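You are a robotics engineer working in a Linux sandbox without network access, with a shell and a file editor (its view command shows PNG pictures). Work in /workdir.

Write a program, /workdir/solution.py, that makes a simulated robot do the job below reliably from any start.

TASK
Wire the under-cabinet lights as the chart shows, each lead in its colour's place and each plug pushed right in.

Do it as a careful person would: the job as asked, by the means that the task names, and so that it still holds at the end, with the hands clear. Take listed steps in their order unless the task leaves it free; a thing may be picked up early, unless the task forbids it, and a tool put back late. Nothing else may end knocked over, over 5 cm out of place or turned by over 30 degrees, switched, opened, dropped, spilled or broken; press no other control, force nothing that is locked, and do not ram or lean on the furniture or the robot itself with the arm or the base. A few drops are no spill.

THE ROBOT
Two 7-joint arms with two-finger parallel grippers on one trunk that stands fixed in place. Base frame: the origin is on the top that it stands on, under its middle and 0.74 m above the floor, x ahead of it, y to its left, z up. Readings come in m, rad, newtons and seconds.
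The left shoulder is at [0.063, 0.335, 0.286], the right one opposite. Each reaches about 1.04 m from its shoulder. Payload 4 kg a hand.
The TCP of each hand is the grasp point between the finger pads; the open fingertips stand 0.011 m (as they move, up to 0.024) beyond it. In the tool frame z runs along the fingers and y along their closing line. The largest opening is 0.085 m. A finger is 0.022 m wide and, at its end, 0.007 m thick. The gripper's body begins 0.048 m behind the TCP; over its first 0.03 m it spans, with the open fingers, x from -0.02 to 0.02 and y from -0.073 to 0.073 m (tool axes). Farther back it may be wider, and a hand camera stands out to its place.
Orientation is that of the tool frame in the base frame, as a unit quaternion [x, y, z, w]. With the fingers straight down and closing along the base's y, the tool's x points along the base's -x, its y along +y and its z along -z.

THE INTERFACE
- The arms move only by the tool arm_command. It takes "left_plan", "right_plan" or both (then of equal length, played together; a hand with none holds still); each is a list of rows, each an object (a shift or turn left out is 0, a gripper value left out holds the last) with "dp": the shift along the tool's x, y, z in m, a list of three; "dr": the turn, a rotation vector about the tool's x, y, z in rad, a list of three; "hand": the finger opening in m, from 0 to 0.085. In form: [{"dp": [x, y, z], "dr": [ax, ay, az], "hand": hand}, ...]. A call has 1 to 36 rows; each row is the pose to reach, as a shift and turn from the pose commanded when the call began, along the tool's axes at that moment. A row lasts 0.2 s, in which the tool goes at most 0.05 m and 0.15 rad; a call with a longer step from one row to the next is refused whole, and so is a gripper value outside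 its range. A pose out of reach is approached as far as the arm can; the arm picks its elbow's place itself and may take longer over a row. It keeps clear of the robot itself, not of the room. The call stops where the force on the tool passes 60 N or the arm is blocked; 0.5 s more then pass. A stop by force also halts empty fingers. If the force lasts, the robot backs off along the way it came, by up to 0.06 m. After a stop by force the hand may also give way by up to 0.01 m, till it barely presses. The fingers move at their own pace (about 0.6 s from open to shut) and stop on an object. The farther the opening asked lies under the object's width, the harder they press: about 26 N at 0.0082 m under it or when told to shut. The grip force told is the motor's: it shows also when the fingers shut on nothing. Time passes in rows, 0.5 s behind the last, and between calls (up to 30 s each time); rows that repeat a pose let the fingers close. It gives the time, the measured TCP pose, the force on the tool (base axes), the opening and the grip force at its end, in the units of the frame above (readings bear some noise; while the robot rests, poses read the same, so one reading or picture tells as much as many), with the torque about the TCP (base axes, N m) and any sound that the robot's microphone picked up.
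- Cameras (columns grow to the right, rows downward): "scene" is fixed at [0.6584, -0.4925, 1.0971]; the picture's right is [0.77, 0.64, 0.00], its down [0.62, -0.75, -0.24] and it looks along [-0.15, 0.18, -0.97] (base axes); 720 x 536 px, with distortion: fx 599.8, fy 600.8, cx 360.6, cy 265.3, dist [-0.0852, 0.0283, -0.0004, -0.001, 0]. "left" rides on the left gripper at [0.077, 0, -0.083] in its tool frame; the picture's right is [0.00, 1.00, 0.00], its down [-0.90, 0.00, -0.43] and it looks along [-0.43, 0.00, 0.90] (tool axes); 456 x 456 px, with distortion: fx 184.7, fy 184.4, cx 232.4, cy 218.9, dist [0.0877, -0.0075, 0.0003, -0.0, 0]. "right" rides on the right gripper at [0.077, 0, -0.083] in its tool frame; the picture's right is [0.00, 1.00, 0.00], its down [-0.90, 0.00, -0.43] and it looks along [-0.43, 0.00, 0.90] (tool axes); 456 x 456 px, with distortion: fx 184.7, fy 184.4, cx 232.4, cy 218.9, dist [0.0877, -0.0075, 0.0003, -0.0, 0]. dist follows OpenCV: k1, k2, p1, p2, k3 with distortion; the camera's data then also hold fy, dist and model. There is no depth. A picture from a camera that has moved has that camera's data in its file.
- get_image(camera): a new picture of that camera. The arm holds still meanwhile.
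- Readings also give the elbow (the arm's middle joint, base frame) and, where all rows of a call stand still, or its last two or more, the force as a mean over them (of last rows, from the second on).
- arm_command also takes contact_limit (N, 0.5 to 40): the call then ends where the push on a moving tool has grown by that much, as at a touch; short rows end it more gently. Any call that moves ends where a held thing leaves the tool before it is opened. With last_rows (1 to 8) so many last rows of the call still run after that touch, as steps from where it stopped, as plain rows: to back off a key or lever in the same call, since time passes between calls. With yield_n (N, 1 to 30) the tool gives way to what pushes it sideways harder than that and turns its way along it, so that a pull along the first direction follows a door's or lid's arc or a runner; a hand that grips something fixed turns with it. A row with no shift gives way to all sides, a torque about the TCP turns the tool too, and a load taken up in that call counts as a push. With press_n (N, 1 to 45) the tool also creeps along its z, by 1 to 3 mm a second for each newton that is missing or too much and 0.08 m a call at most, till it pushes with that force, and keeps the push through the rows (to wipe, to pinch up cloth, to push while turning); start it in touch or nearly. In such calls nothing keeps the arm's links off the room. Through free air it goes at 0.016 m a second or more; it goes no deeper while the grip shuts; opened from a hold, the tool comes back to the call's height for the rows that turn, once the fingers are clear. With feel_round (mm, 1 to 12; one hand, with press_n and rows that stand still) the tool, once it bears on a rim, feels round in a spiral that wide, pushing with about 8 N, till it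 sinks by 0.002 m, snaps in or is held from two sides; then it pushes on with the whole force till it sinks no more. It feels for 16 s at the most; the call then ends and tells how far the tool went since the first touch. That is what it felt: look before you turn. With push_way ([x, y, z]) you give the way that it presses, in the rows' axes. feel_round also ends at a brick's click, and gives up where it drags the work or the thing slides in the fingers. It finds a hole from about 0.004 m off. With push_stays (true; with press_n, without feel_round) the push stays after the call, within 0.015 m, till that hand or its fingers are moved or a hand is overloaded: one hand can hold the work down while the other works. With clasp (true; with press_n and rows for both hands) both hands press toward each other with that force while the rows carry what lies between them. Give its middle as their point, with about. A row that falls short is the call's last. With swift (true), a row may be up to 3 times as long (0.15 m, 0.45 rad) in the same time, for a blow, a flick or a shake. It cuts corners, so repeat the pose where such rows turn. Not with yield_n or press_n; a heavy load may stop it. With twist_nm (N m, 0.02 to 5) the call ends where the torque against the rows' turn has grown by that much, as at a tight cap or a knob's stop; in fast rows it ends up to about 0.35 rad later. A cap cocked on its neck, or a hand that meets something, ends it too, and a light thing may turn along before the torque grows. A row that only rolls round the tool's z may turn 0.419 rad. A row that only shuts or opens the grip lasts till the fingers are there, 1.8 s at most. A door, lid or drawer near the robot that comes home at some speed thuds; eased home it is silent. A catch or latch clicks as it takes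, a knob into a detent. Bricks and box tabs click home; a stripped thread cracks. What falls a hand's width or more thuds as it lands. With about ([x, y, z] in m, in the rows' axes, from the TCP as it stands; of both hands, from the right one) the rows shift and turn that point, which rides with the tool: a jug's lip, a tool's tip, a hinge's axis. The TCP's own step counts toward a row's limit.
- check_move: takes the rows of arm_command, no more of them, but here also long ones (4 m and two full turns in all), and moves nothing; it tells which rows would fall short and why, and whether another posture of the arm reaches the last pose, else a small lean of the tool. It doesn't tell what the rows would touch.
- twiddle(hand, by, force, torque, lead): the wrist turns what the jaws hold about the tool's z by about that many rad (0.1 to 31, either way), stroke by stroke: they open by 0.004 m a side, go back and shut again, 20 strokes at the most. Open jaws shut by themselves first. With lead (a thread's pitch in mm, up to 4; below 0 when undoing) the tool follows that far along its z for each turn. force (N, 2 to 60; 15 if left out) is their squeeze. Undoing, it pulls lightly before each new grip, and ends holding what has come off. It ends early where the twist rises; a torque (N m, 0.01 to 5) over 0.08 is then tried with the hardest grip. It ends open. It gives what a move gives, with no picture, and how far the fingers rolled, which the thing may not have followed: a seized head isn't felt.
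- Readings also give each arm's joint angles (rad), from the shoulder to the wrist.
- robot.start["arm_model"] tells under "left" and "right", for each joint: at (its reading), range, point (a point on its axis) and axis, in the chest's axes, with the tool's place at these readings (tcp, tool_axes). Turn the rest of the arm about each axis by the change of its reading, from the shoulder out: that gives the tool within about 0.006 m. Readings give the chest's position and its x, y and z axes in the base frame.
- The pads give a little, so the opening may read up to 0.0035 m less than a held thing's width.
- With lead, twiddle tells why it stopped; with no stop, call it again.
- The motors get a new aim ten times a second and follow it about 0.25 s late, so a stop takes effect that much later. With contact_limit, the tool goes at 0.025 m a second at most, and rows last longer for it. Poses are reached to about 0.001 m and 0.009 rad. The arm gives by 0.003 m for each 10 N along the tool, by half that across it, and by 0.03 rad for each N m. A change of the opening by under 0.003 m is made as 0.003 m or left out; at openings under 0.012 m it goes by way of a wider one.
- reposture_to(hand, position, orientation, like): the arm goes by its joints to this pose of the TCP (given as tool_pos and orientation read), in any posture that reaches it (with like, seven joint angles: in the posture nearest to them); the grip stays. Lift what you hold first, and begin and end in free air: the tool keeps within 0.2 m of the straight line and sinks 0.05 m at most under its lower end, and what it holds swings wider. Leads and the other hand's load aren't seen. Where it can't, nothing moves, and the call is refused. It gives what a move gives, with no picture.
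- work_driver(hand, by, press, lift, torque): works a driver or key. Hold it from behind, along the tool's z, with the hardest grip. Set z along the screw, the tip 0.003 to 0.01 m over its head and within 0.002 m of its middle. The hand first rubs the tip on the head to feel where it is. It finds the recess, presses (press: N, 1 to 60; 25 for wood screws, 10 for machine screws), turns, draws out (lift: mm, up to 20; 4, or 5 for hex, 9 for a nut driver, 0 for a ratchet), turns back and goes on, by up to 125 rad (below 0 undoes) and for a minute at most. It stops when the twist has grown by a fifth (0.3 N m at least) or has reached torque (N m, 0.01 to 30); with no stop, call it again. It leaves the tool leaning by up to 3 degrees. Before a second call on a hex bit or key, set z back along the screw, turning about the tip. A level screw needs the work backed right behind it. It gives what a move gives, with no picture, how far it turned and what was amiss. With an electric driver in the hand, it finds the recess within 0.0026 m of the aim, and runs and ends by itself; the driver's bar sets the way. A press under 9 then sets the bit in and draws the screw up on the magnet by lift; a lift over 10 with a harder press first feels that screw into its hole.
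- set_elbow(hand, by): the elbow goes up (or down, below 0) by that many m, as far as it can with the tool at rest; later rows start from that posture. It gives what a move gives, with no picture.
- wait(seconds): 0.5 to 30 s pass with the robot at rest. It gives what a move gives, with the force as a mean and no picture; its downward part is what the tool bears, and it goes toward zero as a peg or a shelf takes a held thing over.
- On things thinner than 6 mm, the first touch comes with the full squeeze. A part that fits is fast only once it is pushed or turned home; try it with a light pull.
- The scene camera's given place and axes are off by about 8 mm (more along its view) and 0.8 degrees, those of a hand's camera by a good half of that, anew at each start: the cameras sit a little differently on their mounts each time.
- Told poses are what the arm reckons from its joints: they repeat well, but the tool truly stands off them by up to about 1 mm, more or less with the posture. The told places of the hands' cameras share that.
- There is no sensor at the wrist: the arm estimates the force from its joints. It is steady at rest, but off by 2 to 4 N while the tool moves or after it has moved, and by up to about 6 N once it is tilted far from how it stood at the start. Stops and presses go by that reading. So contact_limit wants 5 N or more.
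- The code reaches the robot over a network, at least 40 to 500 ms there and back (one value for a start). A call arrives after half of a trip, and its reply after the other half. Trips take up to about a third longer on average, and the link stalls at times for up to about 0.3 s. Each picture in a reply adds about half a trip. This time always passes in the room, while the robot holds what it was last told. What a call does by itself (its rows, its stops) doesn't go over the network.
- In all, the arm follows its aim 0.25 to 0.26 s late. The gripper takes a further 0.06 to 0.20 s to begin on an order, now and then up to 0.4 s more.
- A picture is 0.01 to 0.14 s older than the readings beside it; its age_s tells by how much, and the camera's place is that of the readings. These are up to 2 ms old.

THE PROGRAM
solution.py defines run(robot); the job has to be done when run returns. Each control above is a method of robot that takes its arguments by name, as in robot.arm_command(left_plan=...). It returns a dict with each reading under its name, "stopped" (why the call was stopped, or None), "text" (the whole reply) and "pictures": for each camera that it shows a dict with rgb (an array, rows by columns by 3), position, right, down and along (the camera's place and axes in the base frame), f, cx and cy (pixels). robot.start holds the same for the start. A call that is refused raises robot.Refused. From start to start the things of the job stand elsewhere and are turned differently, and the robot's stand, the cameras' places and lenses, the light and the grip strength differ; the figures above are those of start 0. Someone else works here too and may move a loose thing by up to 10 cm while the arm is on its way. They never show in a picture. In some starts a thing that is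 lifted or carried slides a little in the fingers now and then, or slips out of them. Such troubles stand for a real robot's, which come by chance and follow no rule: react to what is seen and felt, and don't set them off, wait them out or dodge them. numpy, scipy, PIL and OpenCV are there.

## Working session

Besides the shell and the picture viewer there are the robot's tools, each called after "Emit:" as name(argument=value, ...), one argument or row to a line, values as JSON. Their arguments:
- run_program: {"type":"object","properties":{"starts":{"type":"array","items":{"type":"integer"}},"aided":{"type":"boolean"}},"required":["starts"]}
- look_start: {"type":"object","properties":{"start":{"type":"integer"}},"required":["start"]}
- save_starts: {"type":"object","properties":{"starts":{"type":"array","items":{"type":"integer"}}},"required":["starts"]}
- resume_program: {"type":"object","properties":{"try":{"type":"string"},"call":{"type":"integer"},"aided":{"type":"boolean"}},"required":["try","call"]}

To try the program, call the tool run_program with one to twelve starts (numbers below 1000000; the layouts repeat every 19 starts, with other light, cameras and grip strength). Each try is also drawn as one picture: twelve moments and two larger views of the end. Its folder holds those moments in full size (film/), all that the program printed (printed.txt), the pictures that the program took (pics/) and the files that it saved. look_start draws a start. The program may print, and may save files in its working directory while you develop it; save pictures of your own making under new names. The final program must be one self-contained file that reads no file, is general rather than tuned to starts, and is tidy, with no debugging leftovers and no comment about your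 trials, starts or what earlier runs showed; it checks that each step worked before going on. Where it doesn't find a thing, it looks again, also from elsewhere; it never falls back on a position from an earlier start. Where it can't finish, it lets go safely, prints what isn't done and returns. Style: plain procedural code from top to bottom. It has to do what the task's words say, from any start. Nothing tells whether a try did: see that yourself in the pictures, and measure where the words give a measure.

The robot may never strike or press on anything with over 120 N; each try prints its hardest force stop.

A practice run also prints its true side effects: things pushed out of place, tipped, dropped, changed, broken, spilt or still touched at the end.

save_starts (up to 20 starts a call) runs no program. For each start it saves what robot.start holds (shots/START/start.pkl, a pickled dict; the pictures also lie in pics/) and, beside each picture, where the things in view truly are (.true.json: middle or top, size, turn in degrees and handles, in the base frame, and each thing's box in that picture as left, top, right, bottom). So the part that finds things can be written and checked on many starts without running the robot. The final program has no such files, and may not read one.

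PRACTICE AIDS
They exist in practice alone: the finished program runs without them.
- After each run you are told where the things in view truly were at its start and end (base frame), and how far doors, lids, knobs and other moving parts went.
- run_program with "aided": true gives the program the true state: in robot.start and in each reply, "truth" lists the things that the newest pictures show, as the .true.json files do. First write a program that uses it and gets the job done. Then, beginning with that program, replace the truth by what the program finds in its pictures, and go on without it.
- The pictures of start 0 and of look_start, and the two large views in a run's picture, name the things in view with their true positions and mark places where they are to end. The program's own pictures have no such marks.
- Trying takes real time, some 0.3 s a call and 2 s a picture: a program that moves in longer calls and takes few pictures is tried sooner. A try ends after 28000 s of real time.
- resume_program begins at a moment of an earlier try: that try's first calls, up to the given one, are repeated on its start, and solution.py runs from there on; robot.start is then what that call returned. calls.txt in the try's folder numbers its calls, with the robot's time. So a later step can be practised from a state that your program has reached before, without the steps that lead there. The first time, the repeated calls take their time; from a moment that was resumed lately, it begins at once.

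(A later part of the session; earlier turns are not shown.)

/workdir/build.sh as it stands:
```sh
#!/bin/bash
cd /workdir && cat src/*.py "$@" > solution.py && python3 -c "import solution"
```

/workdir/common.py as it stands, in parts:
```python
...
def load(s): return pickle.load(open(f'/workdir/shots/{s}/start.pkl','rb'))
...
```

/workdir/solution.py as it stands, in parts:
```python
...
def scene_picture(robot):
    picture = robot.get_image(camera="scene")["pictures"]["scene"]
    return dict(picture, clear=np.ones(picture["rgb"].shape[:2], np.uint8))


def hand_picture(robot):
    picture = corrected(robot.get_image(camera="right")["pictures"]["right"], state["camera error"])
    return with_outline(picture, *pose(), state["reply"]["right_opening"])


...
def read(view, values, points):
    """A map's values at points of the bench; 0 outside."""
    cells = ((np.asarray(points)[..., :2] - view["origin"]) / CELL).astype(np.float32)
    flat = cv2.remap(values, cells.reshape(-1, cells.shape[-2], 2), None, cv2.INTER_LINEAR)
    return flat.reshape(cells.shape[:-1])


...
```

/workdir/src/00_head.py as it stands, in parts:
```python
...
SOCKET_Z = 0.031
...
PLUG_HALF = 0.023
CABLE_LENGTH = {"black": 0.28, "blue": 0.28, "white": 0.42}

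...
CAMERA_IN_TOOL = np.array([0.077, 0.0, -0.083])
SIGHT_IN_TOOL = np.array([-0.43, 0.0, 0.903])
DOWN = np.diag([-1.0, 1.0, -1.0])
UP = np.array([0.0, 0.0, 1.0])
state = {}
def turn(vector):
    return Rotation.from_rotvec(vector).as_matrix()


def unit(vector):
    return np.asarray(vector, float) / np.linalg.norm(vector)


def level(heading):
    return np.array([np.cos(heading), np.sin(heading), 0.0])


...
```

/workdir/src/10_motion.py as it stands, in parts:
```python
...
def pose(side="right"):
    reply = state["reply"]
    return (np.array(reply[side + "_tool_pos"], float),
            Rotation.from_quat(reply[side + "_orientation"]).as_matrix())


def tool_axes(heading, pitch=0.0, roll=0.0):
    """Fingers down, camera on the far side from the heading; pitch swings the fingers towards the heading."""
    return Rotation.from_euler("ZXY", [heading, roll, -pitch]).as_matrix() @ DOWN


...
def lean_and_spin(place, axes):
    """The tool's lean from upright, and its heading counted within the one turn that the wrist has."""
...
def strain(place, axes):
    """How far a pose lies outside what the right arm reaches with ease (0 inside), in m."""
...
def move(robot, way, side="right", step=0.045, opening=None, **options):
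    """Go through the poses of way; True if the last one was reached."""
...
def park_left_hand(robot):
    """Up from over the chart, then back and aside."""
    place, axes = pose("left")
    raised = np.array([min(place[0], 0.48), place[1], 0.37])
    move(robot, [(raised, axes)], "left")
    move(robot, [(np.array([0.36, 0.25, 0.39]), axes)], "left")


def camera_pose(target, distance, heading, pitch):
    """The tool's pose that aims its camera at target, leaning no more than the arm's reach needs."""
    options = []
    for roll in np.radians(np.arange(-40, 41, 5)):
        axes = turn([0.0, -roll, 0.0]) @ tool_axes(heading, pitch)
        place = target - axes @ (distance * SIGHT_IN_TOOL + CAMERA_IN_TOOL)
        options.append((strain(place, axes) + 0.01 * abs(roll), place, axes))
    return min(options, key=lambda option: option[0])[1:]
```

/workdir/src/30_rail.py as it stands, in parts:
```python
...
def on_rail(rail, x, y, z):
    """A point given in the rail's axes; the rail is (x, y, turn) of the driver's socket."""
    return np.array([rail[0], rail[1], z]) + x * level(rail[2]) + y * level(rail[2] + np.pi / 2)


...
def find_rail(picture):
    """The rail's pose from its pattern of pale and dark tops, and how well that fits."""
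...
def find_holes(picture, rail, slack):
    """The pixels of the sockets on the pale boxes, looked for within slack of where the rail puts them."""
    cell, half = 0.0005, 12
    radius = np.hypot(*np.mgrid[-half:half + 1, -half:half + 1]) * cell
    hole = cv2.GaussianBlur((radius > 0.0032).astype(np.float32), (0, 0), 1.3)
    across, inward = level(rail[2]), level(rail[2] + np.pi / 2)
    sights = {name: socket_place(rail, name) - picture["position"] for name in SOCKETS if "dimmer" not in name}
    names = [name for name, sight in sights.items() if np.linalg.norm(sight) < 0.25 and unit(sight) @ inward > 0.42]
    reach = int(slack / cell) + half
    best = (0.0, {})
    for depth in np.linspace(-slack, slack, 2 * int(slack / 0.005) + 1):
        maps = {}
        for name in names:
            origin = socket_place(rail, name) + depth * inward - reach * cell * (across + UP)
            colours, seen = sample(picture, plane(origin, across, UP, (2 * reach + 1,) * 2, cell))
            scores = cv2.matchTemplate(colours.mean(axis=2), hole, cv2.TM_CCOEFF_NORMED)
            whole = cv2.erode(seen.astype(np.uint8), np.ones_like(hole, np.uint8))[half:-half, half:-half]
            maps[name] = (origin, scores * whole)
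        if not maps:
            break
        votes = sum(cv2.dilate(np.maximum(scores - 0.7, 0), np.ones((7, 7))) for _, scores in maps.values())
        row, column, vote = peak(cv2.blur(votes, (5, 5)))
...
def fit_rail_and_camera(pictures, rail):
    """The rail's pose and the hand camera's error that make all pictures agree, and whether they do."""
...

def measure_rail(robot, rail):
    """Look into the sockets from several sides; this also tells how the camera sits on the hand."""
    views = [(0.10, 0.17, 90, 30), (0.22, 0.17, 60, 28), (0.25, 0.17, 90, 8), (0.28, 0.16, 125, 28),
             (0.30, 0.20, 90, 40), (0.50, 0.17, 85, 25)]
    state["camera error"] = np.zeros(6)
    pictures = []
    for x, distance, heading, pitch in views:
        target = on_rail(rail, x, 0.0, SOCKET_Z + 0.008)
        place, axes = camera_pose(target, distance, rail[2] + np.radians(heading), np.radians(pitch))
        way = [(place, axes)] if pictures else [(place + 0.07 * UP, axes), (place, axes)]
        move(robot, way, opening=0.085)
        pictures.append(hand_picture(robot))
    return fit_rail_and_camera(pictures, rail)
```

```bash
cd /workdir; python3 - <<'E'
import re
def sub(path, old, new):
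    s=open(path).read(); assert old in s, (path, old); open(path,'w').write(s.replace(old,new))
sub('src/00_head.py','{"black": 0.28, "blue": 0.28, "white": 0.42}','{"black": 0.275, "blue": 0.275, "white": 0.412}')
sub('src/00_head.py','SIGHT_IN_TOOL = np.array([-0.43, 0.0, 0.903])\n','NARROW = 0.024\n')
s=open('src/10_motion.py').read()
s=s[:s.index('def camera_pose')]+'''def camera_pose(target, eye, axes):
    """The tool's pose with its camera at eye, swung round target as far as the arm's reach needs."""
    options = []
    for roll in np.radians(np.arange(-45, 46, 3)):
        swing = turn([0.0, -roll, 0.0])
        place = target + swing @ (eye - target - axes @ CAMERA_IN_TOOL)
        options.append((strain(place, swing @ axes) + 0.01 * abs(roll), place, swing @ axes))
    return min(options, key=lambda option: option[0])[1:]


'''
open('src/10_motion.py','w').write(s)
s=open('src/30_rail.py').read()
s=s.replace('''    hole = cv2.GaussianBlur((radius > 0.0032).astype(np.float32), (0, 0), 1.3)
''','')
s=s.replace('''np.linalg.norm(sight) < 0.25 and unit(sight) @ inward > 0.42]
''','''np.linalg.norm(sight) < 0.26 and unit(sight) @ inward > 0.42]
    holes = {}
    for name in names:
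        blur = 0.7 * np.linalg.norm(sights[name]) / picture["f"] / cell
        holes[name] = cv2.GaussianBlur((radius > 0.0032).astype(np.float32), (0, 0), sigmaX=blur,
                                       sigmaY=blur / (unit(sights[name]) @ inward))
''')
s=s.replace("        for name in names:\n            origin","        for name, hole in holes.items():\n            origin")
s=s[:s.index('def measure_rail')]+'''def measure_rail(robot, rail):
    """Look into the sockets from several sides; this also tells how the camera sits on the hand."""
    views = [(0.09, 0.17, 90, 90), (0.24, 0.16, 62, 62), (0.48, 0.17, 90, 90), (0.28, 0.16, 120, 120),
             (0.24, 0.18, 90, 180), (0.40, 0.21, 90, 265), (0.20, 0.21, 90, 270)]
    state["camera error"] = np.zeros(6)
    pictures = []
    for x, distance, bearing, heading in views:
        target = on_rail(rail, x, 0.0, SOCKET_Z)
        toward = level(rail[2] + np.radians(bearing))
        axes = turn(np.radians(33) * np.cross(toward, UP)) @ tool_axes(rail[2] + np.radians(heading))
        place, axes = camera_pose(target, target + distance * unit(UP - toward), axes)
        move(robot, [(place, axes)] if pictures else [(place + 0.07 * UP, axes), (place, axes)], opening=NARROW)
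        pictures.append(hand_picture(robot))
    return fit_rail_and_camera(pictures, rail)


'''
open('src/30_rail.py','w').write(s)
E
cat > src/90_run.py <<'E'
def survey(robot, anchor=0.214):
    rail = state["rail"]
    stations = np.unique(np.clip([x for x in anchor + 0.22 * np.arange(-3, 4) if -0.12 < x < 0.74], -0.02, 0.64))
    if pose()[0][0] > on_rail(rail, 0.3, 0, 0)[0]:
        stations = stations[::-1]
    pictures = []
    for x in stations:
        target = on_rail(rail, x, -0.095, 0.0)
        ok = move(robot, [camera_pose(target, target + 0.26 * UP, tool_axes(rail[2] - np.pi / 2))], opening=NARROW)
        print(ok, pose()[0].round(3), state['reply']['right_joint angles'], state['reply']['right_elbow'])
        pictures.append(hand_picture(robot))
    return pictures

def run(robot):
    state.update(reply=robot.start, aim={})
    park_left_hand(robot)
    rail, score = find_rail(scene_picture(robot))
    rail, error, good = measure_rail(robot, rail)
    state['camera error'] = error; state['rail'] = rail
    print('CAL', rail.round(5).tolist(), error.round(5).tolist(), good)
    survey(robot)
E
./build.sh; python3 - <<'E'
import solution as S, numpy as np
for rail in ([0.278,-0.186,0],[0.328,-0.236,0],[0.278,-0.236,0]):
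  for x, distance, bearing, heading in [(0.09, 0.17, 90, 90), (0.24, 0.16, 62, 62), (0.48, 0.17, 90, 90), (0.28, 0.16, 120, 120),(0.24, 0.18, 90, 180), (0.40, 0.21, 90, 265), (0.20, 0.21, 90, 270)]:
        target = S.on_rail(rail, x, 0.0, S.SOCKET_Z)
        toward = S.level(rail[2] + np.radians(bearing))
        axes = S.turn(np.radians(33) * np.cross(toward, S.UP)) @ S.tool_axes(rail[2] + np.radians(heading))
        place, axes = S.camera_pose(target, target + distance * S.unit(S.UP - toward), axes)
        print(place.round(3),axes[:,2].round(2),round(S.strain(place,axes),3),np.degrees(S.lean_and_spin(place,axes)[1]).round())
  for x in (-0.02,0.214,0.43,0.64):
        target = S.on_rail(rail, x, -0.095, 0.0)
        place,axes=S.camera_pose(target, target + 0.26 * S.UP, S.tool_axes(rail[2] - np.pi / 2))
        print('   ',place.round(3),axes[:,2].round(2),round(S.strain(place,axes),3),np.degrees(S.lean_and_spin(place,axes)[1]).round())
E
```

```text
[ 0.368 -0.196  0.124] [ 0.    0.54 -0.84] 0.0 90.0
[ 0.516 -0.189  0.116] [ 0.26  0.48 -0.84] 0.0 62.0
[ 0.753 -0.196  0.123] [ 0.04  0.54 -0.84] 0.0 91.0
[ 0.56  -0.189  0.116] [-0.27  0.47 -0.84] 0.0 120.0
[ 0.441 -0.268  0.089] [ 0.    0.54 -0.84] 0.0 180.0
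[ 0.671 -0.354  0.068] [ 0.    0.54 -0.84] 0.0 265.0
[ 0.478 -0.354  0.068] [ 0.    0.54 -0.84] 0.0 270.0
    [ 0.286 -0.358  0.175] [-0.16  0.   -0.99] 0.0 270.0
    [ 0.492 -0.358  0.177] [ 0.  0. -1.] 0.0 270.0
    [ 0.708 -0.358  0.177] [ 0.  0. -1.] 0.0 270.0
    [ 0.846 -0.358  0.162] [ 0.41  0.   -0.91] 0.0 270.0
[ 0.418 -0.246  0.124] [ 0.    0.54 -0.84] 0.0 90.0
[ 0.566 -0.239  0.116] [ 0.26  0.48 -0.84] 0.0 62.0
[ 0.789 -0.246  0.122] [ 0.17  0.54 -0.82] 0.0 94.0
[ 0.61  -0.239  0.116] [-0.27  0.47 -0.84] 0.0 120.0
[ 0.491 -0.318  0.089] [ 0.    0.54 -0.84] 0.0 180.0
[ 0.719 -0.404  0.068] [ 0.04  0.54 -0.84] 0.0 266.0
[ 0.528 -0.404  0.068] [ 0.    0.54 -0.84] 0.0 270.0
    [ 0.317 -0.408  0.177] [-0.05  0.   -1.  ] 0.0 270.0
    [ 0.542 -0.408  0.177] [ 0.  0. -1.] 0.0 270.0
    [ 0.739 -0.408  0.176] [ 0.1   0.   -0.99] 0.0 270.0
    [ 0.88  -0.408  0.153] [ 0.5   0.   -0.87] 0.0 270.0
[ 0.368 -0.246  0.124] [ 0.    0.54 -0.84] 0.0 90.0
[ 0.516 -0.239  0.116] [ 0.26  0.48 -0.84] 0.0 62.0
[ 0.753 -0.246  0.123] [ 0.04  0.54 -0.84] 0.0 91.0
[ 0.56  -0.239  0.116] [-0.27  0.47 -0.84] 0.0 120.0
[ 0.441 -0.318  0.089] [ 0.    0.54 -0.84] 0.0 180.0
[ 0.671 -0.404  0.068] [ 0.    0.54 -0.84] 0.0 265.0
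[ 0.478 -0.404  0.068] [ 0.    0.54 -0.84] 0.0 270.0
    [ 0.286 -0.408  0.175] [-0.16  0.   -0.99] 0.0 270.0
    [ 0.492 -0.408  0.177] [ 0.  0. -1.] 0.0 270.0
    [ 0.708 -0.408  0.177] [ 0.  0. -1.] 0.0 270.0
    [ 0.846 -0.408  0.162] [ 0.41  0.   -0.91] 0.0 270.0
```

Emit:
run_program(
  starts=[1,3,4,7,8,14,17,10],
)

```text
start 1: the program ran to its end; ended at 33 s after 25 calls; force stops 0; side effects: none; picture: runs/008_start1/film.png
truly, at the start (base frame, m): black lead middle [0.234, -0.284, 0.003]; black plug middle [0.323, -0.306, 0.007], turned 102.0 degrees; black plug middle [0.324, -0.266, 0.007], turned -97.0 degrees; blue lead middle [0.438, -0.283, 0.003]; blue plug middle [0.527, -0.304, 0.007], turned 99.0 degrees; blue plug middle [0.527, -0.264, 0.007], turned -103.0 degrees; white lead middle [0.674, -0.358, 0.002]; white plug middle [0.557, -0.395, 0.007], turned 98.0 degrees; white plug middle [0.546, -0.356, 0.007], turned -88.0 degrees; white lead middle [0.319, -0.396, 0.002]; white plug middle [0.444, -0.407, 0.007], turned 97.0 degrees; white plug middle [0.441, -0.367, 0.007], turned -90.0 degrees; white lead middle [0.789, -0.336, 0.003]; white plug middle [0.669, -0.349, 0.007], turned -96.0 degrees; white plug middle [0.662, -0.31, 0.007], turned -100.0 degrees; wiring chart middle [0.57, -0.005, 0.133], turned 1.0 degrees
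truly, at the end (base frame, m): black lead middle [0.234, -0.284, 0.003]; black plug middle [0.323, -0.306, 0.007], turned 102.0 degrees; black plug middle [0.324, -0.266, 0.007], turned -97.0 degrees; blue lead middle [0.438, -0.283, 0.003]; blue plug middle [0.527, -0.304, 0.007], turned 99.0 degrees; blue plug middle [0.527, -0.264, 0.007], turned -103.0 degrees; white lead middle [0.674, -0.358, 0.002]; white plug middle [0.557, -0.395, 0.007], turned 98.0 degrees; white plug middle [0.546, -0.356, 0.007], turned -88.0 degrees; white lead middle [0.319, -0.396, 0.002]; white plug middle [0.444, -0.407, 0.007], turned 97.0 degrees; white plug middle [0.441, -0.367, 0.007], turned -90.0 degrees; white lead middle [0.789, -0.336, 0.003]; white plug middle [0.669, -0.349, 0.007], turned -96.0 degrees; white plug middle [0.662, -0.31, 0.007], turned -100.0 degrees; leaflet middle [0.54, 0.221, 0.133], turned 180.0 degrees
CAL [0.27701, -0.2372, 0.00328] [0.00301, 0.00064, 0.00107, -0.00544, 0.0006, -0.00877] True
True [ 0.3   -0.41   0.175] [-0.644, 0.197, -0.426, 2.162, 0.141, 0.949, 1.703] [0.1203, -0.3828, 0.6991]
True [ 0.491 -0.409  0.178] [-0.463, 0.476, -0.405, 1.728, 0.223, 0.979, 1.546] [0.228, -0.4202, 0.661]
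True [ 0.712 -0.409  0.178] [-0.227, 0.983, -0.337, 0.731, 0.281, 1.457, 1.574] [0.3989, -0.4138, 0.5211]
True [ 0.845 -0.409  0.164] [-0.232, 1.035, -0.347, 0.756, 0.305, 0.967, 1.567] [0.41, -0.4182, 0.502]

start 3: the program ran to its end; ended at 37 s after 25 calls; force stops 0; side effects: none; picture: runs/008_start3/film.png
truly, at the start (base frame, m): black lead middle [0.246, -0.367, 0.003]; black plug middle [0.332, -0.337, 0.007], turned 136.0 degrees; black plug middle [0.311, -0.303, 0.007], turned -64.0 degrees; blue lead middle [0.455, -0.33, 0.003]; blue plug middle [0.546, -0.32, 0.007], turned 118.0 degrees; blue plug middle [0.533, -0.282, 0.007], turned -83.0 degrees; white lead middle [0.814, -0.281, 0.002]; white plug middle [0.695, -0.32, 0.007], turned 102.0 degrees; white plug middle [0.689, -0.28, 0.007], turned -86.0 degrees; white lead middle [0.436, -0.407, 0.002]; white plug middle [0.562, -0.409, 0.007], turned 101.0 degrees; white plug middle [0.557, -0.37, 0.007], turned -86.0 degrees; white lead middle [0.776, -0.414, 0.002]; white plug middle [0.65, -0.419, 0.007], turned 86.0 degrees; white plug middle [0.655, -0.379, 0.007], turned -101.0 degrees; wiring chart middle [0.644, 0.001, 0.133], turned 2.0 degrees
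truly, at the end (base frame, m): black lead middle [0.246, -0.367, 0.003]; black plug middle [0.332, -0.337, 0.007], turned 136.0 degrees; black plug middle [0.311, -0.303, 0.007], turned -64.0 degrees; blue lead middle [0.455, -0.33, 0.003]; blue plug middle [0.546, -0.32, 0.007], turned 118.0 degrees; blue plug middle [0.533, -0.282, 0.007], turned -83.0 degrees; white lead middle [0.814, -0.281, 0.002]; white plug middle [0.695, -0.32, 0.007], turned 102.0 degrees; white plug middle [0.689, -0.28, 0.007], turned -86.0 degrees; white lead middle [0.436, -0.407, 0.002]; white plug middle [0.562, -0.409, 0.007], turned 101.0 degrees; white plug middle [0.557, -0.37, 0.007], turned -86.0 degrees; white lead middle [0.776, -0.414, 0.002]; white plug middle [0.65, -0.419, 0.007], turned 86.0 degrees; white plug middle [0.655, -0.379, 0.007], turned -101.0 degrees; leaflet middle [0.59, 0.221, 0.133], turned 180.0 degrees
CAL [0.32845, -0.2362, -0.0005] [0.00216, -0.00554, -0.00112, -0.00142, 0.00073, -0.00437] True
True [ 0.332 -0.408  0.176] [-0.848, 0.225, -0.677, 2.143, 0.194, 0.88, 1.623] [0.1139, -0.4019, 0.6967]
True [ 0.543 -0.408  0.178] [-0.517, 0.616, -0.574, 1.545, 0.361, 1.087, 1.426] [0.2651, -0.4541, 0.6311]
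True [ 0.744 -0.408  0.176] [-0.274, 1.019, -0.518, 0.714, 0.442, 1.384, 1.511] [0.4009, -0.4328, 0.5091]
True [ 0.88  -0.409  0.154] [-0.271, 1.101, -0.506, 0.733, 0.494, 0.867, 1.491] [0.4189, -0.4361, 0.4789]

start 4: the program ran to its end; ended at 34 s after 25 calls; force stops 0; side effects: none; picture: runs/008_start4/film.png
truly, at the start (base frame, m): black lead middle [0.17, -0.262, 0.003]; black plug middle [0.254, -0.296, 0.007], turned 96.0 degrees; black plug middle [0.26, -0.256, 0.007], turned -105.0 degrees; blue lead middle [0.43, -0.237, 0.003]; blue plug middle [0.518, -0.261, 0.007], turned 97.0 degrees; blue plug middle [0.52, -0.221, 0.007], turned -105.0 degrees; white lead middle [0.733, -0.234, 0.002]; white plug middle [0.609, -0.256, 0.007], turned 94.0 degrees; white plug middle [0.609, -0.215, 0.007], turned -94.0 degrees; white lead middle [0.317, -0.332, 0.002]; white plug middle [0.442, -0.348, 0.007], turned 94.0 degrees; white plug middle [0.441, -0.308, 0.007], turned -92.0 degrees; white lead middle [0.761, -0.348, 0.002]; white plug middle [0.636, -0.362, 0.007], turned 90.0 degrees; white plug middle [0.638, -0.322, 0.007], turned -97.0 degrees; wiring chart middle [0.592, 0.028, 0.133], turned -3.0 degrees
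truly, at the end (base frame, m): black lead middle [0.17, -0.262, 0.003]; black plug middle [0.254, -0.296, 0.007], turned 96.0 degrees; black plug middle [0.26, -0.256, 0.007], turned -105.0 degrees; blue lead middle [0.43, -0.237, 0.003]; blue plug middle [0.518, -0.261, 0.007], turned 97.0 degrees; blue plug middle [0.52, -0.221, 0.007], turned -105.0 degrees; white lead middle [0.733, -0.234, 0.002]; white plug middle [0.609, -0.256, 0.007], turned 94.0 degrees; white plug middle [0.609, -0.215, 0.007], turned -94.0 degrees; white lead middle [0.317, -0.332, 0.002]; white plug middle [0.442, -0.348, 0.007], turned 94.0 degrees; white plug middle [0.441, -0.308, 0.007], turned -92.0 degrees; white lead middle [0.761, -0.348, 0.002]; white plug middle [0.636, -0.362, 0.007], turned 90.0 degrees; white plug middle [0.638, -0.322, 0.007], turned -97.0 degrees; leaflet middle [0.54, 0.271, 0.133], turned 180.0 degrees
CAL [0.27809, -0.18664, 0.00075] [-7e-05, 0.00382, -0.01147, 0.0013, 0.00759, 0.00604] True
True [ 0.299 -0.358  0.175] [-0.492, 0.182, -0.447, 2.183, 0.108, 0.949, 1.546] [0.1221, -0.3701, 0.7]
True [ 0.492 -0.359  0.176] [-0.353, 0.473, -0.405, 1.742, 0.216, 0.974, 1.435] [0.236, -0.401, 0.662]
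True [ 0.712 -0.358  0.176] [-0.152, 0.979, -0.335, 0.747, 0.276, 1.452, 1.494] [0.403, -0.3879, 0.522]
True [ 0.846 -0.358  0.161] [-0.15, 1.028, -0.325, 0.771, 0.321, 0.962, 1.475] [0.4139, -0.389, 0.5051]

start 7: the program ran to its end; ended at 23 s after 25 calls; force stops 0; side effects: none; picture: runs/008_start7/film.png
truly, at the start (base frame, m): black lead middle [0.192, -0.233, 0.003]; black plug middle [0.28, -0.255, 0.007], turned 102.0 degrees; black plug middle [0.282, -0.215, 0.007], turned -97.0 degrees; blue lead middle [0.439, -0.242, 0.003]; blue plug middle [0.527, -0.264, 0.007], turned 97.0 degrees; blue plug middle [0.528, -0.225, 0.007], turned -105.0 degrees; white lead middle [0.813, -0.229, 0.002]; white plug middle [0.691, -0.258, 0.007], turned 97.0 degrees; white plug middle [0.688, -0.218, 0.007], turned -90.0 degrees; white lead middle [0.275, -0.332, 0.002]; white plug middle [0.4, -0.342, 0.007], turned 97.0 degrees; white plug middle [0.397, -0.303, 0.007], turned -90.0 degrees; white lead middle [0.615, -0.344, 0.002]; white plug middle [0.492, -0.372, 0.007], turned 97.0 degrees; white plug middle [0.49, -0.331, 0.007], turned -91.0 degrees; wiring chart middle [0.632, 0.03, 0.133], turned 1.0 degrees
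truly, at the end (base frame, m): black lead middle [0.192, -0.233, 0.003]; black plug middle [0.28, -0.255, 0.007], turned 102.0 degrees; black plug middle [0.282, -0.215, 0.007], turned -97.0 degrees; blue lead middle [0.439, -0.242, 0.003]; blue plug middle [0.527, -0.264, 0.007], turned 97.0 degrees; blue plug middle [0.528, -0.225, 0.007], turned -105.0 degrees; white lead middle [0.813, -0.229, 0.002]; white plug middle [0.691, -0.258, 0.007], turned 97.0 degrees; white plug middle [0.688, -0.218, 0.007], turned -90.0 degrees; white lead middle [0.275, -0.332, 0.002]; white plug middle [0.4, -0.342, 0.007], turned 97.0 degrees; white plug middle [0.397, -0.303, 0.007], turned -90.0 degrees; white lead middle [0.615, -0.344, 0.002]; white plug middle [0.492, -0.372, 0.007], turned 97.0 degrees; white plug middle [0.49, -0.331, 0.007], turned -91.0 degrees; wiring chart middle [0.632, 0.03, 0.133], turned 1.0 degrees
CAL [0.27811, -0.1859, -0.00205] [0.00028, 0.00148, -0.00835, -0.00202, -0.00216, 0.00239] True
False [ 0.526 -0.201  0.117] [2.41, -1.784, 1.033, 2.019, 1.59, 1.58, 3.06] [0.3729, -0.5992, 0.2019]
False [ 0.526 -0.201  0.117] [2.41, -1.784, 1.033, 2.019, 1.59, 1.58, 3.06] [0.3729, -0.5992, 0.2019]
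False [ 0.526 -0.201  0.117] [2.41, -1.784, 1.033, 2.019, 1.59, 1.58, 3.06] [0.3729, -0.5992, 0.2019]
False [ 0.526 -0.201  0.117] [2.41, -1.784, 1.033, 2.019, 1.59, 1.58, 3.06] [0.3729, -0.5992, 0.2019]

start 8: the program ran to its end; ended at 43 s after 25 calls; force stops 0; side effects: none; picture: runs/008_start8/film.png
truly, at the start (base frame, m): black lead middle [0.17, -0.239, 0.003]; black plug middle [0.259, -0.257, 0.007], turned 105.0 degrees; black plug middle [0.259, -0.217, 0.007], turned -95.0 degrees; blue lead middle [0.366, -0.295, 0.003]; blue plug middle [0.452, -0.264, 0.007], turned 130.0 degrees; blue plug middle [0.431, -0.231, 0.007], turned -65.0 degrees; white lead middle [0.787, -0.234, 0.002]; white plug middle [0.663, -0.253, 0.007], turned 93.0 degrees; white plug middle [0.663, -0.212, 0.007], turned -95.0 degrees; white lead middle [0.38, -0.349, 0.003]; white plug middle [0.505, -0.365, 0.007], turned -88.0 degrees; white plug middle [0.503, -0.325, 0.007], turned -86.0 degrees; white lead middle [0.696, -0.285, 0.002]; white plug middle [0.588, -0.284, 0.007], turned 110.0 degrees; white plug middle [0.576, -0.245, 0.007], turned -78.0 degrees; wiring chart middle [0.467, 0.032, 0.133], turned -2.0 degrees
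truly, at the end (base frame, m): black lead middle [0.17, -0.239, 0.003]; black plug middle [0.259, -0.257, 0.007], turned 105.0 degrees; black plug middle [0.259, -0.217, 0.007], turned -95.0 degrees; blue lead middle [0.366, -0.295, 0.003]; blue plug middle [0.452, -0.264, 0.007], turned 130.0 degrees; blue plug middle [0.431, -0.231, 0.007], turned -65.0 degrees; white lead middle [0.787, -0.234, 0.002]; white plug middle [0.663, -0.212, 0.007], turned -95.0 degrees; white lead middle [0.38, -0.349, 0.003]; white plug middle [0.505, -0.365, 0.007], turned -88.0 degrees; white plug middle [0.503, -0.325, 0.007], turned -86.0 degrees; white lead middle [0.696, -0.285, 0.002]; white plug middle [0.588, -0.284, 0.007], turned 110.0 degrees; white plug middle [0.576, -0.245, 0.007], turned -78.0 degrees; leaflet middle [0.54, 0.271, 0.133], turned 180.0 degrees; wiring chart middle [0.467, 0.032, 0.133], turned -2.0 degrees
CAL [0.27702, -0.18574, 0.00063] [-0.00525, 0.00502, 0.00223, 0.0016, 0.00139, 0.00512] True
True [ 0.3   -0.357  0.175] [-0.719, 0.225, -0.723, 2.175, 0.18, 0.963, 1.456] [0.1231, -0.394, 0.697]
True [ 0.492 -0.357  0.177] [-0.49, 0.517, -0.625, 1.735, 0.349, 1.009, 1.307] [0.2378, -0.432, 0.653]
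True [ 0.711 -0.357  0.176] [-0.201, 1.004, -0.513, 0.744, 0.428, 1.478, 1.431] [0.4051, -0.4071, 0.5149]
True [ 0.845 -0.356  0.162] [-0.206, 1.052, -0.525, 0.777, 0.539, 0.988, 1.381] [0.4149, -0.4099, 0.4968]

start 14: the program ran to its end; ended at 35 s after 25 calls; force stops 0; side effects: none; picture: runs/008_start14/film.png
truly, at the start (base frame, m): black lead middle [0.266, -0.279, 0.003]; black plug middle [0.347, -0.321, 0.007], turned 88.0 degrees; black plug middle [0.357, -0.282, 0.007], turned -109.0 degrees; blue lead middle [0.426, -0.268, 0.005]; blue plug middle [0.505, -0.306, 0.007], turned 75.0 degrees; blue plug middle [0.517, -0.268, 0.007], turned 82.0 degrees; white lead middle [0.786, -0.298, 0.003]; white plug middle [0.667, -0.326, 0.007], turned 103.0 degrees; white plug middle [0.659, -0.286, 0.007], turned -80.0 degrees; white lead middle [0.47, -0.319, 0.002]; white plug middle [0.595, -0.313, 0.007], turned 105.0 degrees; white plug middle [0.587, -0.274, 0.007], turned -83.0 degrees; white lead middle [0.872, -0.341, 0.002]; white plug middle [0.746, -0.349, 0.007], turned 90.0 degrees; white plug middle [0.75, -0.309, 0.007], turned -103.0 degrees; wiring chart middle [0.491, -0.011, 0.133], turned 0.0 degrees
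truly, at the end (base frame, m): black lead middle [0.266, -0.279, 0.003]; black plug middle [0.347, -0.321, 0.007], turned 88.0 degrees; black plug middle [0.357, -0.282, 0.007], turned -109.0 degrees; blue lead middle [0.426, -0.268, 0.005]; blue plug middle [0.505, -0.306, 0.007], turned 75.0 degrees; blue plug middle [0.517, -0.268, 0.007], turned 82.0 degrees; white lead middle [0.786, -0.298, 0.003]; white plug middle [0.667, -0.326, 0.007], turned 103.0 degrees; white plug middle [0.659, -0.286, 0.007], turned -80.0 degrees; white lead middle [0.47, -0.319, 0.002]; white plug middle [0.595, -0.313, 0.007], turned 105.0 degrees; white plug middle [0.587, -0.274, 0.007], turned -83.0 degrees; white lead middle [0.872, -0.341, 0.002]; white plug middle [0.746, -0.349, 0.007], turned 90.0 degrees; white plug middle [0.75, -0.309, 0.007], turned -103.0 degrees; leaflet middle [0.59, 0.221, 0.133], turned 180.0 degrees
CAL [0.32763, -0.23604, 0.0005] [0.0049, 0.00012, 0.00298, -0.00711, 0.01114, -0.00525] True
True [ 0.331 -0.408  0.176] [-0.604, 0.183, -0.384, 2.155, 0.106, 0.864, 1.723] [0.1181, -0.3769, 0.7]
True [ 0.54  -0.408  0.178] [-0.386, 0.571, -0.349, 1.552, 0.213, 1.058, 1.552] [0.2669, -0.4201, 0.641]
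True [ 0.742 -0.408  0.177] [-0.22, 0.976, -0.307, 0.75, 0.255, 1.337, 1.58] [0.398, -0.411, 0.5231]
True [ 0.878 -0.408  0.154] [-0.218, 1.066, -0.312, 0.761, 0.281, 0.824, 1.567] [0.4181, -0.4151, 0.4909]

start 17: the program ran to its end; ended at 35 s after 25 calls; force stops 0; side effects: none; picture: runs/008_start17/film.png
truly, at the start (base frame, m): black lead middle [0.243, -0.269, 0.003]; black plug middle [0.334, -0.26, 0.007], turned 112.0 degrees; black plug middle [0.322, -0.222, 0.007], turned -79.0 degrees; blue lead middle [0.395, -0.249, 0.003]; blue plug middle [0.476, -0.262, 0.007], turned 92.0 degrees; blue plug middle [0.478, -0.222, 0.007], turned -99.0 degrees; white lead middle [0.823, -0.28, 0.002]; white plug middle [0.698, -0.27, 0.007], turned 79.0 degrees; white plug middle [0.707, -0.231, 0.007], turned -109.0 degrees; white lead middle [0.412, -0.292, 0.004]; white plug middle [0.519, -0.335, 0.007], turned 59.0 degrees; white plug middle [0.54, -0.302, 0.007], turned 61.0 degrees; white lead middle [0.826, -0.367, 0.002]; white plug middle [0.7, -0.358, 0.007], turned 80.0 degrees; white plug middle [0.71, -0.318, 0.007], turned -108.0 degrees; wiring chart middle [0.535, 0.03, 0.133], turned -1.0 degrees
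truly, at the end (base frame, m): black lead middle [0.243, -0.269, 0.003]; black plug middle [0.334, -0.26, 0.007], turned 112.0 degrees; black plug middle [0.322, -0.222, 0.007], turned -79.0 degrees; blue lead middle [0.395, -0.249, 0.003]; blue plug middle [0.476, -0.262, 0.007], turned 92.0 degrees; blue plug middle [0.478, -0.222, 0.007], turned -99.0 degrees; white lead middle [0.823, -0.28, 0.002]; white lead middle [0.412, -0.292, 0.004]; white plug middle [0.519, -0.335, 0.007], turned 59.0 degrees; white plug middle [0.54, -0.302, 0.007], turned 61.0 degrees; white lead middle [0.826, -0.367, 0.002]; white plug middle [0.7, -0.358, 0.007], turned 80.0 degrees; white plug middle [0.71, -0.318, 0.007], turned -108.0 degrees; leaflet middle [0.59, 0.271, 0.133], turned 180.0 degrees; wiring chart middle [0.535, 0.03, 0.133], turned -1.0 degrees
CAL [0.32848, -0.1849, -0.001] [0.00036, 0.00392, 0.00291, 0.00291, -0.00816, 0.00385] True
True [ 0.332 -0.357  0.177] [-0.693, 0.202, -0.682, 2.166, 0.166, 0.876, 1.473] [0.118, -0.3871, 0.6989]
True [ 0.543 -0.357  0.177] [-0.412, 0.611, -0.569, 1.557, 0.354, 1.084, 1.328] [0.276, -0.431, 0.6329]
True [ 0.744 -0.357  0.177] [-0.197, 0.995, -0.489, 0.757, 0.422, 1.354, 1.433] [0.403, -0.405, 0.5181]
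True [ 0.88  -0.357  0.154] [-0.197, 1.082, -0.489, 0.778, 0.536, 0.841, 1.375] [0.422, -0.4079, 0.486]

start 10: the program ran to its end; ended at 39 s after 25 calls; force stops 0; side effects: none; picture: runs/008_start10/film.png
truly, at the start (base frame, m): black lead middle [0.245, -0.225, 0.003]; black plug middle [0.329, -0.259, 0.007], turned 93.0 degrees; black plug middle [0.336, -0.22, 0.007], turned -106.0 degrees; blue lead middle [0.461, -0.309, 0.003]; blue plug middle [0.549, -0.284, 0.007], turned 129.0 degrees; blue plug middle [0.53, -0.249, 0.007], turned -76.0 degrees; white lead middle [0.741, -0.236, 0.002]; white plug middle [0.621, -0.26, 0.007], turned 101.0 degrees; white plug middle [0.615, -0.22, 0.007], turned -83.0 degrees; white lead middle [0.258, -0.368, 0.002]; white plug middle [0.383, -0.355, 0.007], turned 108.0 degrees; white plug middle [0.372, -0.317, 0.007], turned -79.0 degrees; white lead middle [0.697, -0.363, 0.002]; white plug middle [0.571, -0.367, 0.007], turned 86.0 degrees; white plug middle [0.577, -0.327, 0.007], turned -102.0 degrees; wiring chart middle [0.61, 0.045, 0.133], turned -1.0 degrees
truly, at the end (base frame, m): black lead middle [0.245, -0.225, 0.003]; black plug middle [0.329, -0.259, 0.007], turned 93.0 degrees; black plug middle [0.336, -0.22, 0.007], turned -106.0 degrees; blue lead middle [0.461, -0.309, 0.003]; blue plug middle [0.549, -0.284, 0.007], turned 129.0 degrees; blue plug middle [0.53, -0.249, 0.007], turned -76.0 degrees; white lead middle [0.741, -0.236, 0.002]; white plug middle [0.621, -0.26, 0.007], turned 101.0 degrees; white plug middle [0.615, -0.22, 0.007], turned -83.0 degrees; white lead middle [0.258, -0.368, 0.002]; white plug middle [0.383, -0.355, 0.007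], turned 108.0 degrees; white plug middle [0.372, -0.317, 0.007], turned -79.0 degrees; white lead middle [0.697, -0.363, 0.002]; white plug middle [0.571, -0.367, 0.007], turned 86.0 degrees; white plug middle [0.577, -0.327, 0.007], turned -102.0 degrees; leaflet middle [0.54, 0.271, 0.133], turned 180.0 degrees
CAL [0.27875, -0.18564, 0.00363] [-0.00217, 0.00373, 0.00152, 0.00467, 0.00109, 0.00026] True
True [ 0.3   -0.357  0.174] [-0.419, 0.178, -0.358, 2.183, 0.082, 0.949, 1.58] [0.1239, -0.365, 0.7001]
True [ 0.494 -0.356  0.177] [-0.297, 0.464, -0.332, 1.738, 0.175, 0.972, 1.473] [0.236, -0.3901, 0.6629]
True [ 0.713 -0.356  0.177] [-0.133, 0.969, -0.276, 0.752, 0.227, 1.443, 1.515] [0.4019, -0.381, 0.525]
True [ 0.846 -0.356  0.162] [-0.131, 1.025, -0.272, 0.768, 0.262, 0.958, 1.501] [0.415, -0.3819, 0.506]
```

```bash
cd /workdir; python3 - <<'E'
from common import *
for s in range(19):
    d=load(s); print(s,d['right_joint angles'],d['right_elbow'],np.round(d['right_tool_pos'],2),'|',d['left_joint angles'],np.round(d['left_tool_pos'],2))
print(load(0)['arm_model']['right'])
E
cat runs/008_start7/calls.txt
```

```text
0 [-0.557, 0.386, 0.202, 1.424, -0.079, 1.34, -2.379] [0.192, -0.4191, 0.6749] [ 0.42 -0.63  0.29] | [0.574, 0.752, -0.154, 0.82, 0.106, 1.576, 2.457] [ 0.54 -0.02  0.29]
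1 [-0.045, 0.236, 0.623, 1.585, -0.14, 1.367, -2.457] [0.161, -0.3409, 0.6939] [ 0.4  -0.53  0.32] | [0.572, 0.646, -0.478, 0.827, 0.283, 1.717, 2.22] [ 0.46 -0.05  0.36]
2 [0.01, 0.223, 0.658, 1.468, -0.136, 1.496, -2.498] [0.157, -0.336, 0.695] [ 0.41 -0.52  0.36] | [0.627, 0.574, -0.229, 0.911, 0.124, 1.669, 2.335] [ 0.46 -0.03  0.36]
3 [-0.241, 0.541, 0.518, 1.346, -0.265, 1.325, -2.381] [0.271, -0.388, 0.645] [ 0.5  -0.59  0.26] | [0.77, 0.569, 0.068, 0.902, -0.037, 1.672, 2.428] [ 0.46 -0.03  0.36]
4 [0.009, 0.147, 0.581, 1.723, -0.084, 1.297, -2.552] [0.1249, -0.3359, 0.702] [ 0.38 -0.5   0.31] | [0.572, 0.646, -0.478, 0.827, 0.283, 1.717, 2.22] [ 0.46 -0.05  0.36]
5 [0.365, 0.237, 0.92, 1.609, -0.192, 1.391, -2.566] [0.16, -0.3, 0.694] [ 0.42 -0.46  0.33] | [0.89, 0.499, 0.007, 1.442, -0.003, 1.201, 2.26] [ 0.37 -0.05  0.23]
6 [-0.319, 0.443, 0.415, 1.408, -0.18, 1.325, -2.4] [0.232, -0.393, 0.665] [ 0.46 -0.59  0.28] | [0.653, 0.501, -0.052, 1.019, 0.023, 1.621, 2.445] [0.46 0.   0.36]
7 [1.834, -0.719, 1.18, 1.759, 0.658, 1.676, 2.459] [0.1399, -0.591, 0.6059] [ 0.38 -0.39  0.33] | [0.826, 0.543, 0.227, 0.955, -0.117, 1.656, 2.501] [ 0.46 -0.02  0.36]
8 [-0.363, 0.304, 0.447, 1.398, -0.131, 1.471, -2.335] [0.1779, -0.381, 0.687] [ 0.4  -0.6   0.34] | [0.885, 0.646, 0.175, 0.972, -0.105, 1.532, 2.402] [ 0.45 -0.08  0.3 ]
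9 [0.405, 0.257, 0.997, 1.491, -0.216, 1.51, -2.553] [0.166, -0.2929, 0.6913] [ 0.43 -0.46  0.36] | [0.597, 0.66, -0.461, 0.794, 0.278, 1.728, 2.215] [ 0.46 -0.06  0.36]
10 [0.119, 0.295, 0.71, 1.66, -0.199, 1.258, -2.508] [0.1862, -0.3222, 0.6871] [ 0.43 -0.49  0.28] | [0.634, 0.871, -0.276, 0.536, 0.213, 1.749, 2.365] [ 0.54 -0.08  0.31]
11 [0.202, 0.201, 0.78, 1.651, -0.145, 1.349, -2.543] [0.1481, -0.3191, 0.6968] [ 0.4  -0.49  0.32] | [0.618, 0.555, -0.209, 0.939, 0.11, 1.656, 2.354] [ 0.46 -0.02  0.36]
12 [0.096, 0.106, 0.564, 1.63, -0.058, 1.421, -2.669] [0.1091, -0.3319, 0.7041] [ 0.39 -0.47  0.35] | [0.599, 0.714, -0.021, 0.892, 0.014, 1.536, 2.525] [ 0.54 -0.01  0.28]
13 [0.019, 0.131, 0.576, 1.634, -0.073, 1.398, -2.574] [0.118, -0.335, 0.703] [ 0.38 -0.5   0.34] | [0.883, 0.649, 0.166, 0.991, -0.099, 1.508, 2.396] [ 0.45 -0.08  0.29]
14 [0.042, 0.342, 0.684, 1.449, -0.216, 1.426, -2.496] [0.2049, -0.331, 0.6812] [ 0.46 -0.51  0.32] | [0.604, 0.834, -0.271, 0.609, 0.201, 1.712, 2.384] [ 0.54 -0.06  0.31]
15 [-0.019, 0.12, 0.56, 1.658, -0.065, 1.382, -2.553] [0.114, -0.3372, 0.703] [ 0.37 -0.5   0.33] | [0.93, 0.452, 0.091, 1.358, -0.038, 1.333, 2.302] [ 0.37 -0.05  0.28]
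16 [-0.087, 0.447, 0.63, 1.447, -0.267, 1.33, -2.405] [0.244, -0.3531, 0.664] [ 0.48 -0.55  0.28] | [0.841, 0.559, 0.243, 0.934, -0.127, 1.663, 2.496] [ 0.46 -0.03  0.36]
17 [-0.225, 0.361, 0.487, 1.529, -0.173, 1.293, -2.407] [0.2071, -0.3701, 0.6782] [ 0.44 -0.57  0.28] | [0.913, 0.459, 0.061, 1.379, -0.028, 1.304, 2.292] [ 0.37 -0.05  0.27]
18 [0.133, 0.414, 0.843, 1.344, -0.305, 1.517, -2.457] [0.233, -0.3151, 0.669] [ 0.48 -0.51  0.34] | [0.916, 0.452, 0.038, 1.155, -0.016, 1.534, 2.26] [ 0.37 -0.06  0.34]
{'at': [-0.55606, 0.38554, 0.20316, 1.42367, -0.07802, 1.34059, -2.37853], 'range': [[-3.05433, 3.05433], [-2.19911, 2.19911], [-3.05433, 3.05433], [0.03491, 2.53073], [-3.05433, 3.05433], [-2.04204, 2.04204], [-3.05433, 3.05433]], 'point': [[0.06, -0.33, -0.1283], [0.0572, -0.3346, 0.0], [0.121, -0.3817, 0.195], [0.1925, -0.4188, 0.3894], [0.3435, -0.5543, 0.3413], [0.4182, -0.6254, 0.3171], [0.4183, -0.6253, 0.1497]], 'axis': [[0.0, 0.0, 1.0], [0.5279, 0.8493, 0.0], [-0.3193, 0.1985, -0.9266], [0.6758, 0.7331, -0.0759], [-0.7039, 0.6725, 0.2285], [0.6908, 0.723, 0.0], [0.0002, -0.0002, 1.0]], 'slides': [False, False, False, False, False, False, False], 'tcp': [0.4182, -0.6253, 0.0076], 'tool_axes': [[-1.0, -0.0005, 0.0002], [-0.0005, 1.0, 0.0002], [-0.0002, 0.0002, -1.0]]}
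1 0.8 s arm_command
2 3.6 s arm_command
3 3.8 s get_image
4 8.8 s arm_command
5 9.0 s get_image
6 10.7 s arm_command
7 10.9 s get_image
8 11.8 s arm_command
9 12.0 s get_image
10 12.9 s arm_command
11 13.1 s get_image
12 14.0 s arm_command
13 14.2 s get_image
14 15.1 s arm_command
15 15.3 s get_image
16 16.2 s arm_command
17 16.4 s get_image
18 19.4 s arm_command
19 19.5 s get_image
20 20.5 s arm_command
21 20.6 s get_image
22 21.6 s arm_command
23 21.7 s get_image
24 22.7 s arm_command
25 22.8 s get_image
```

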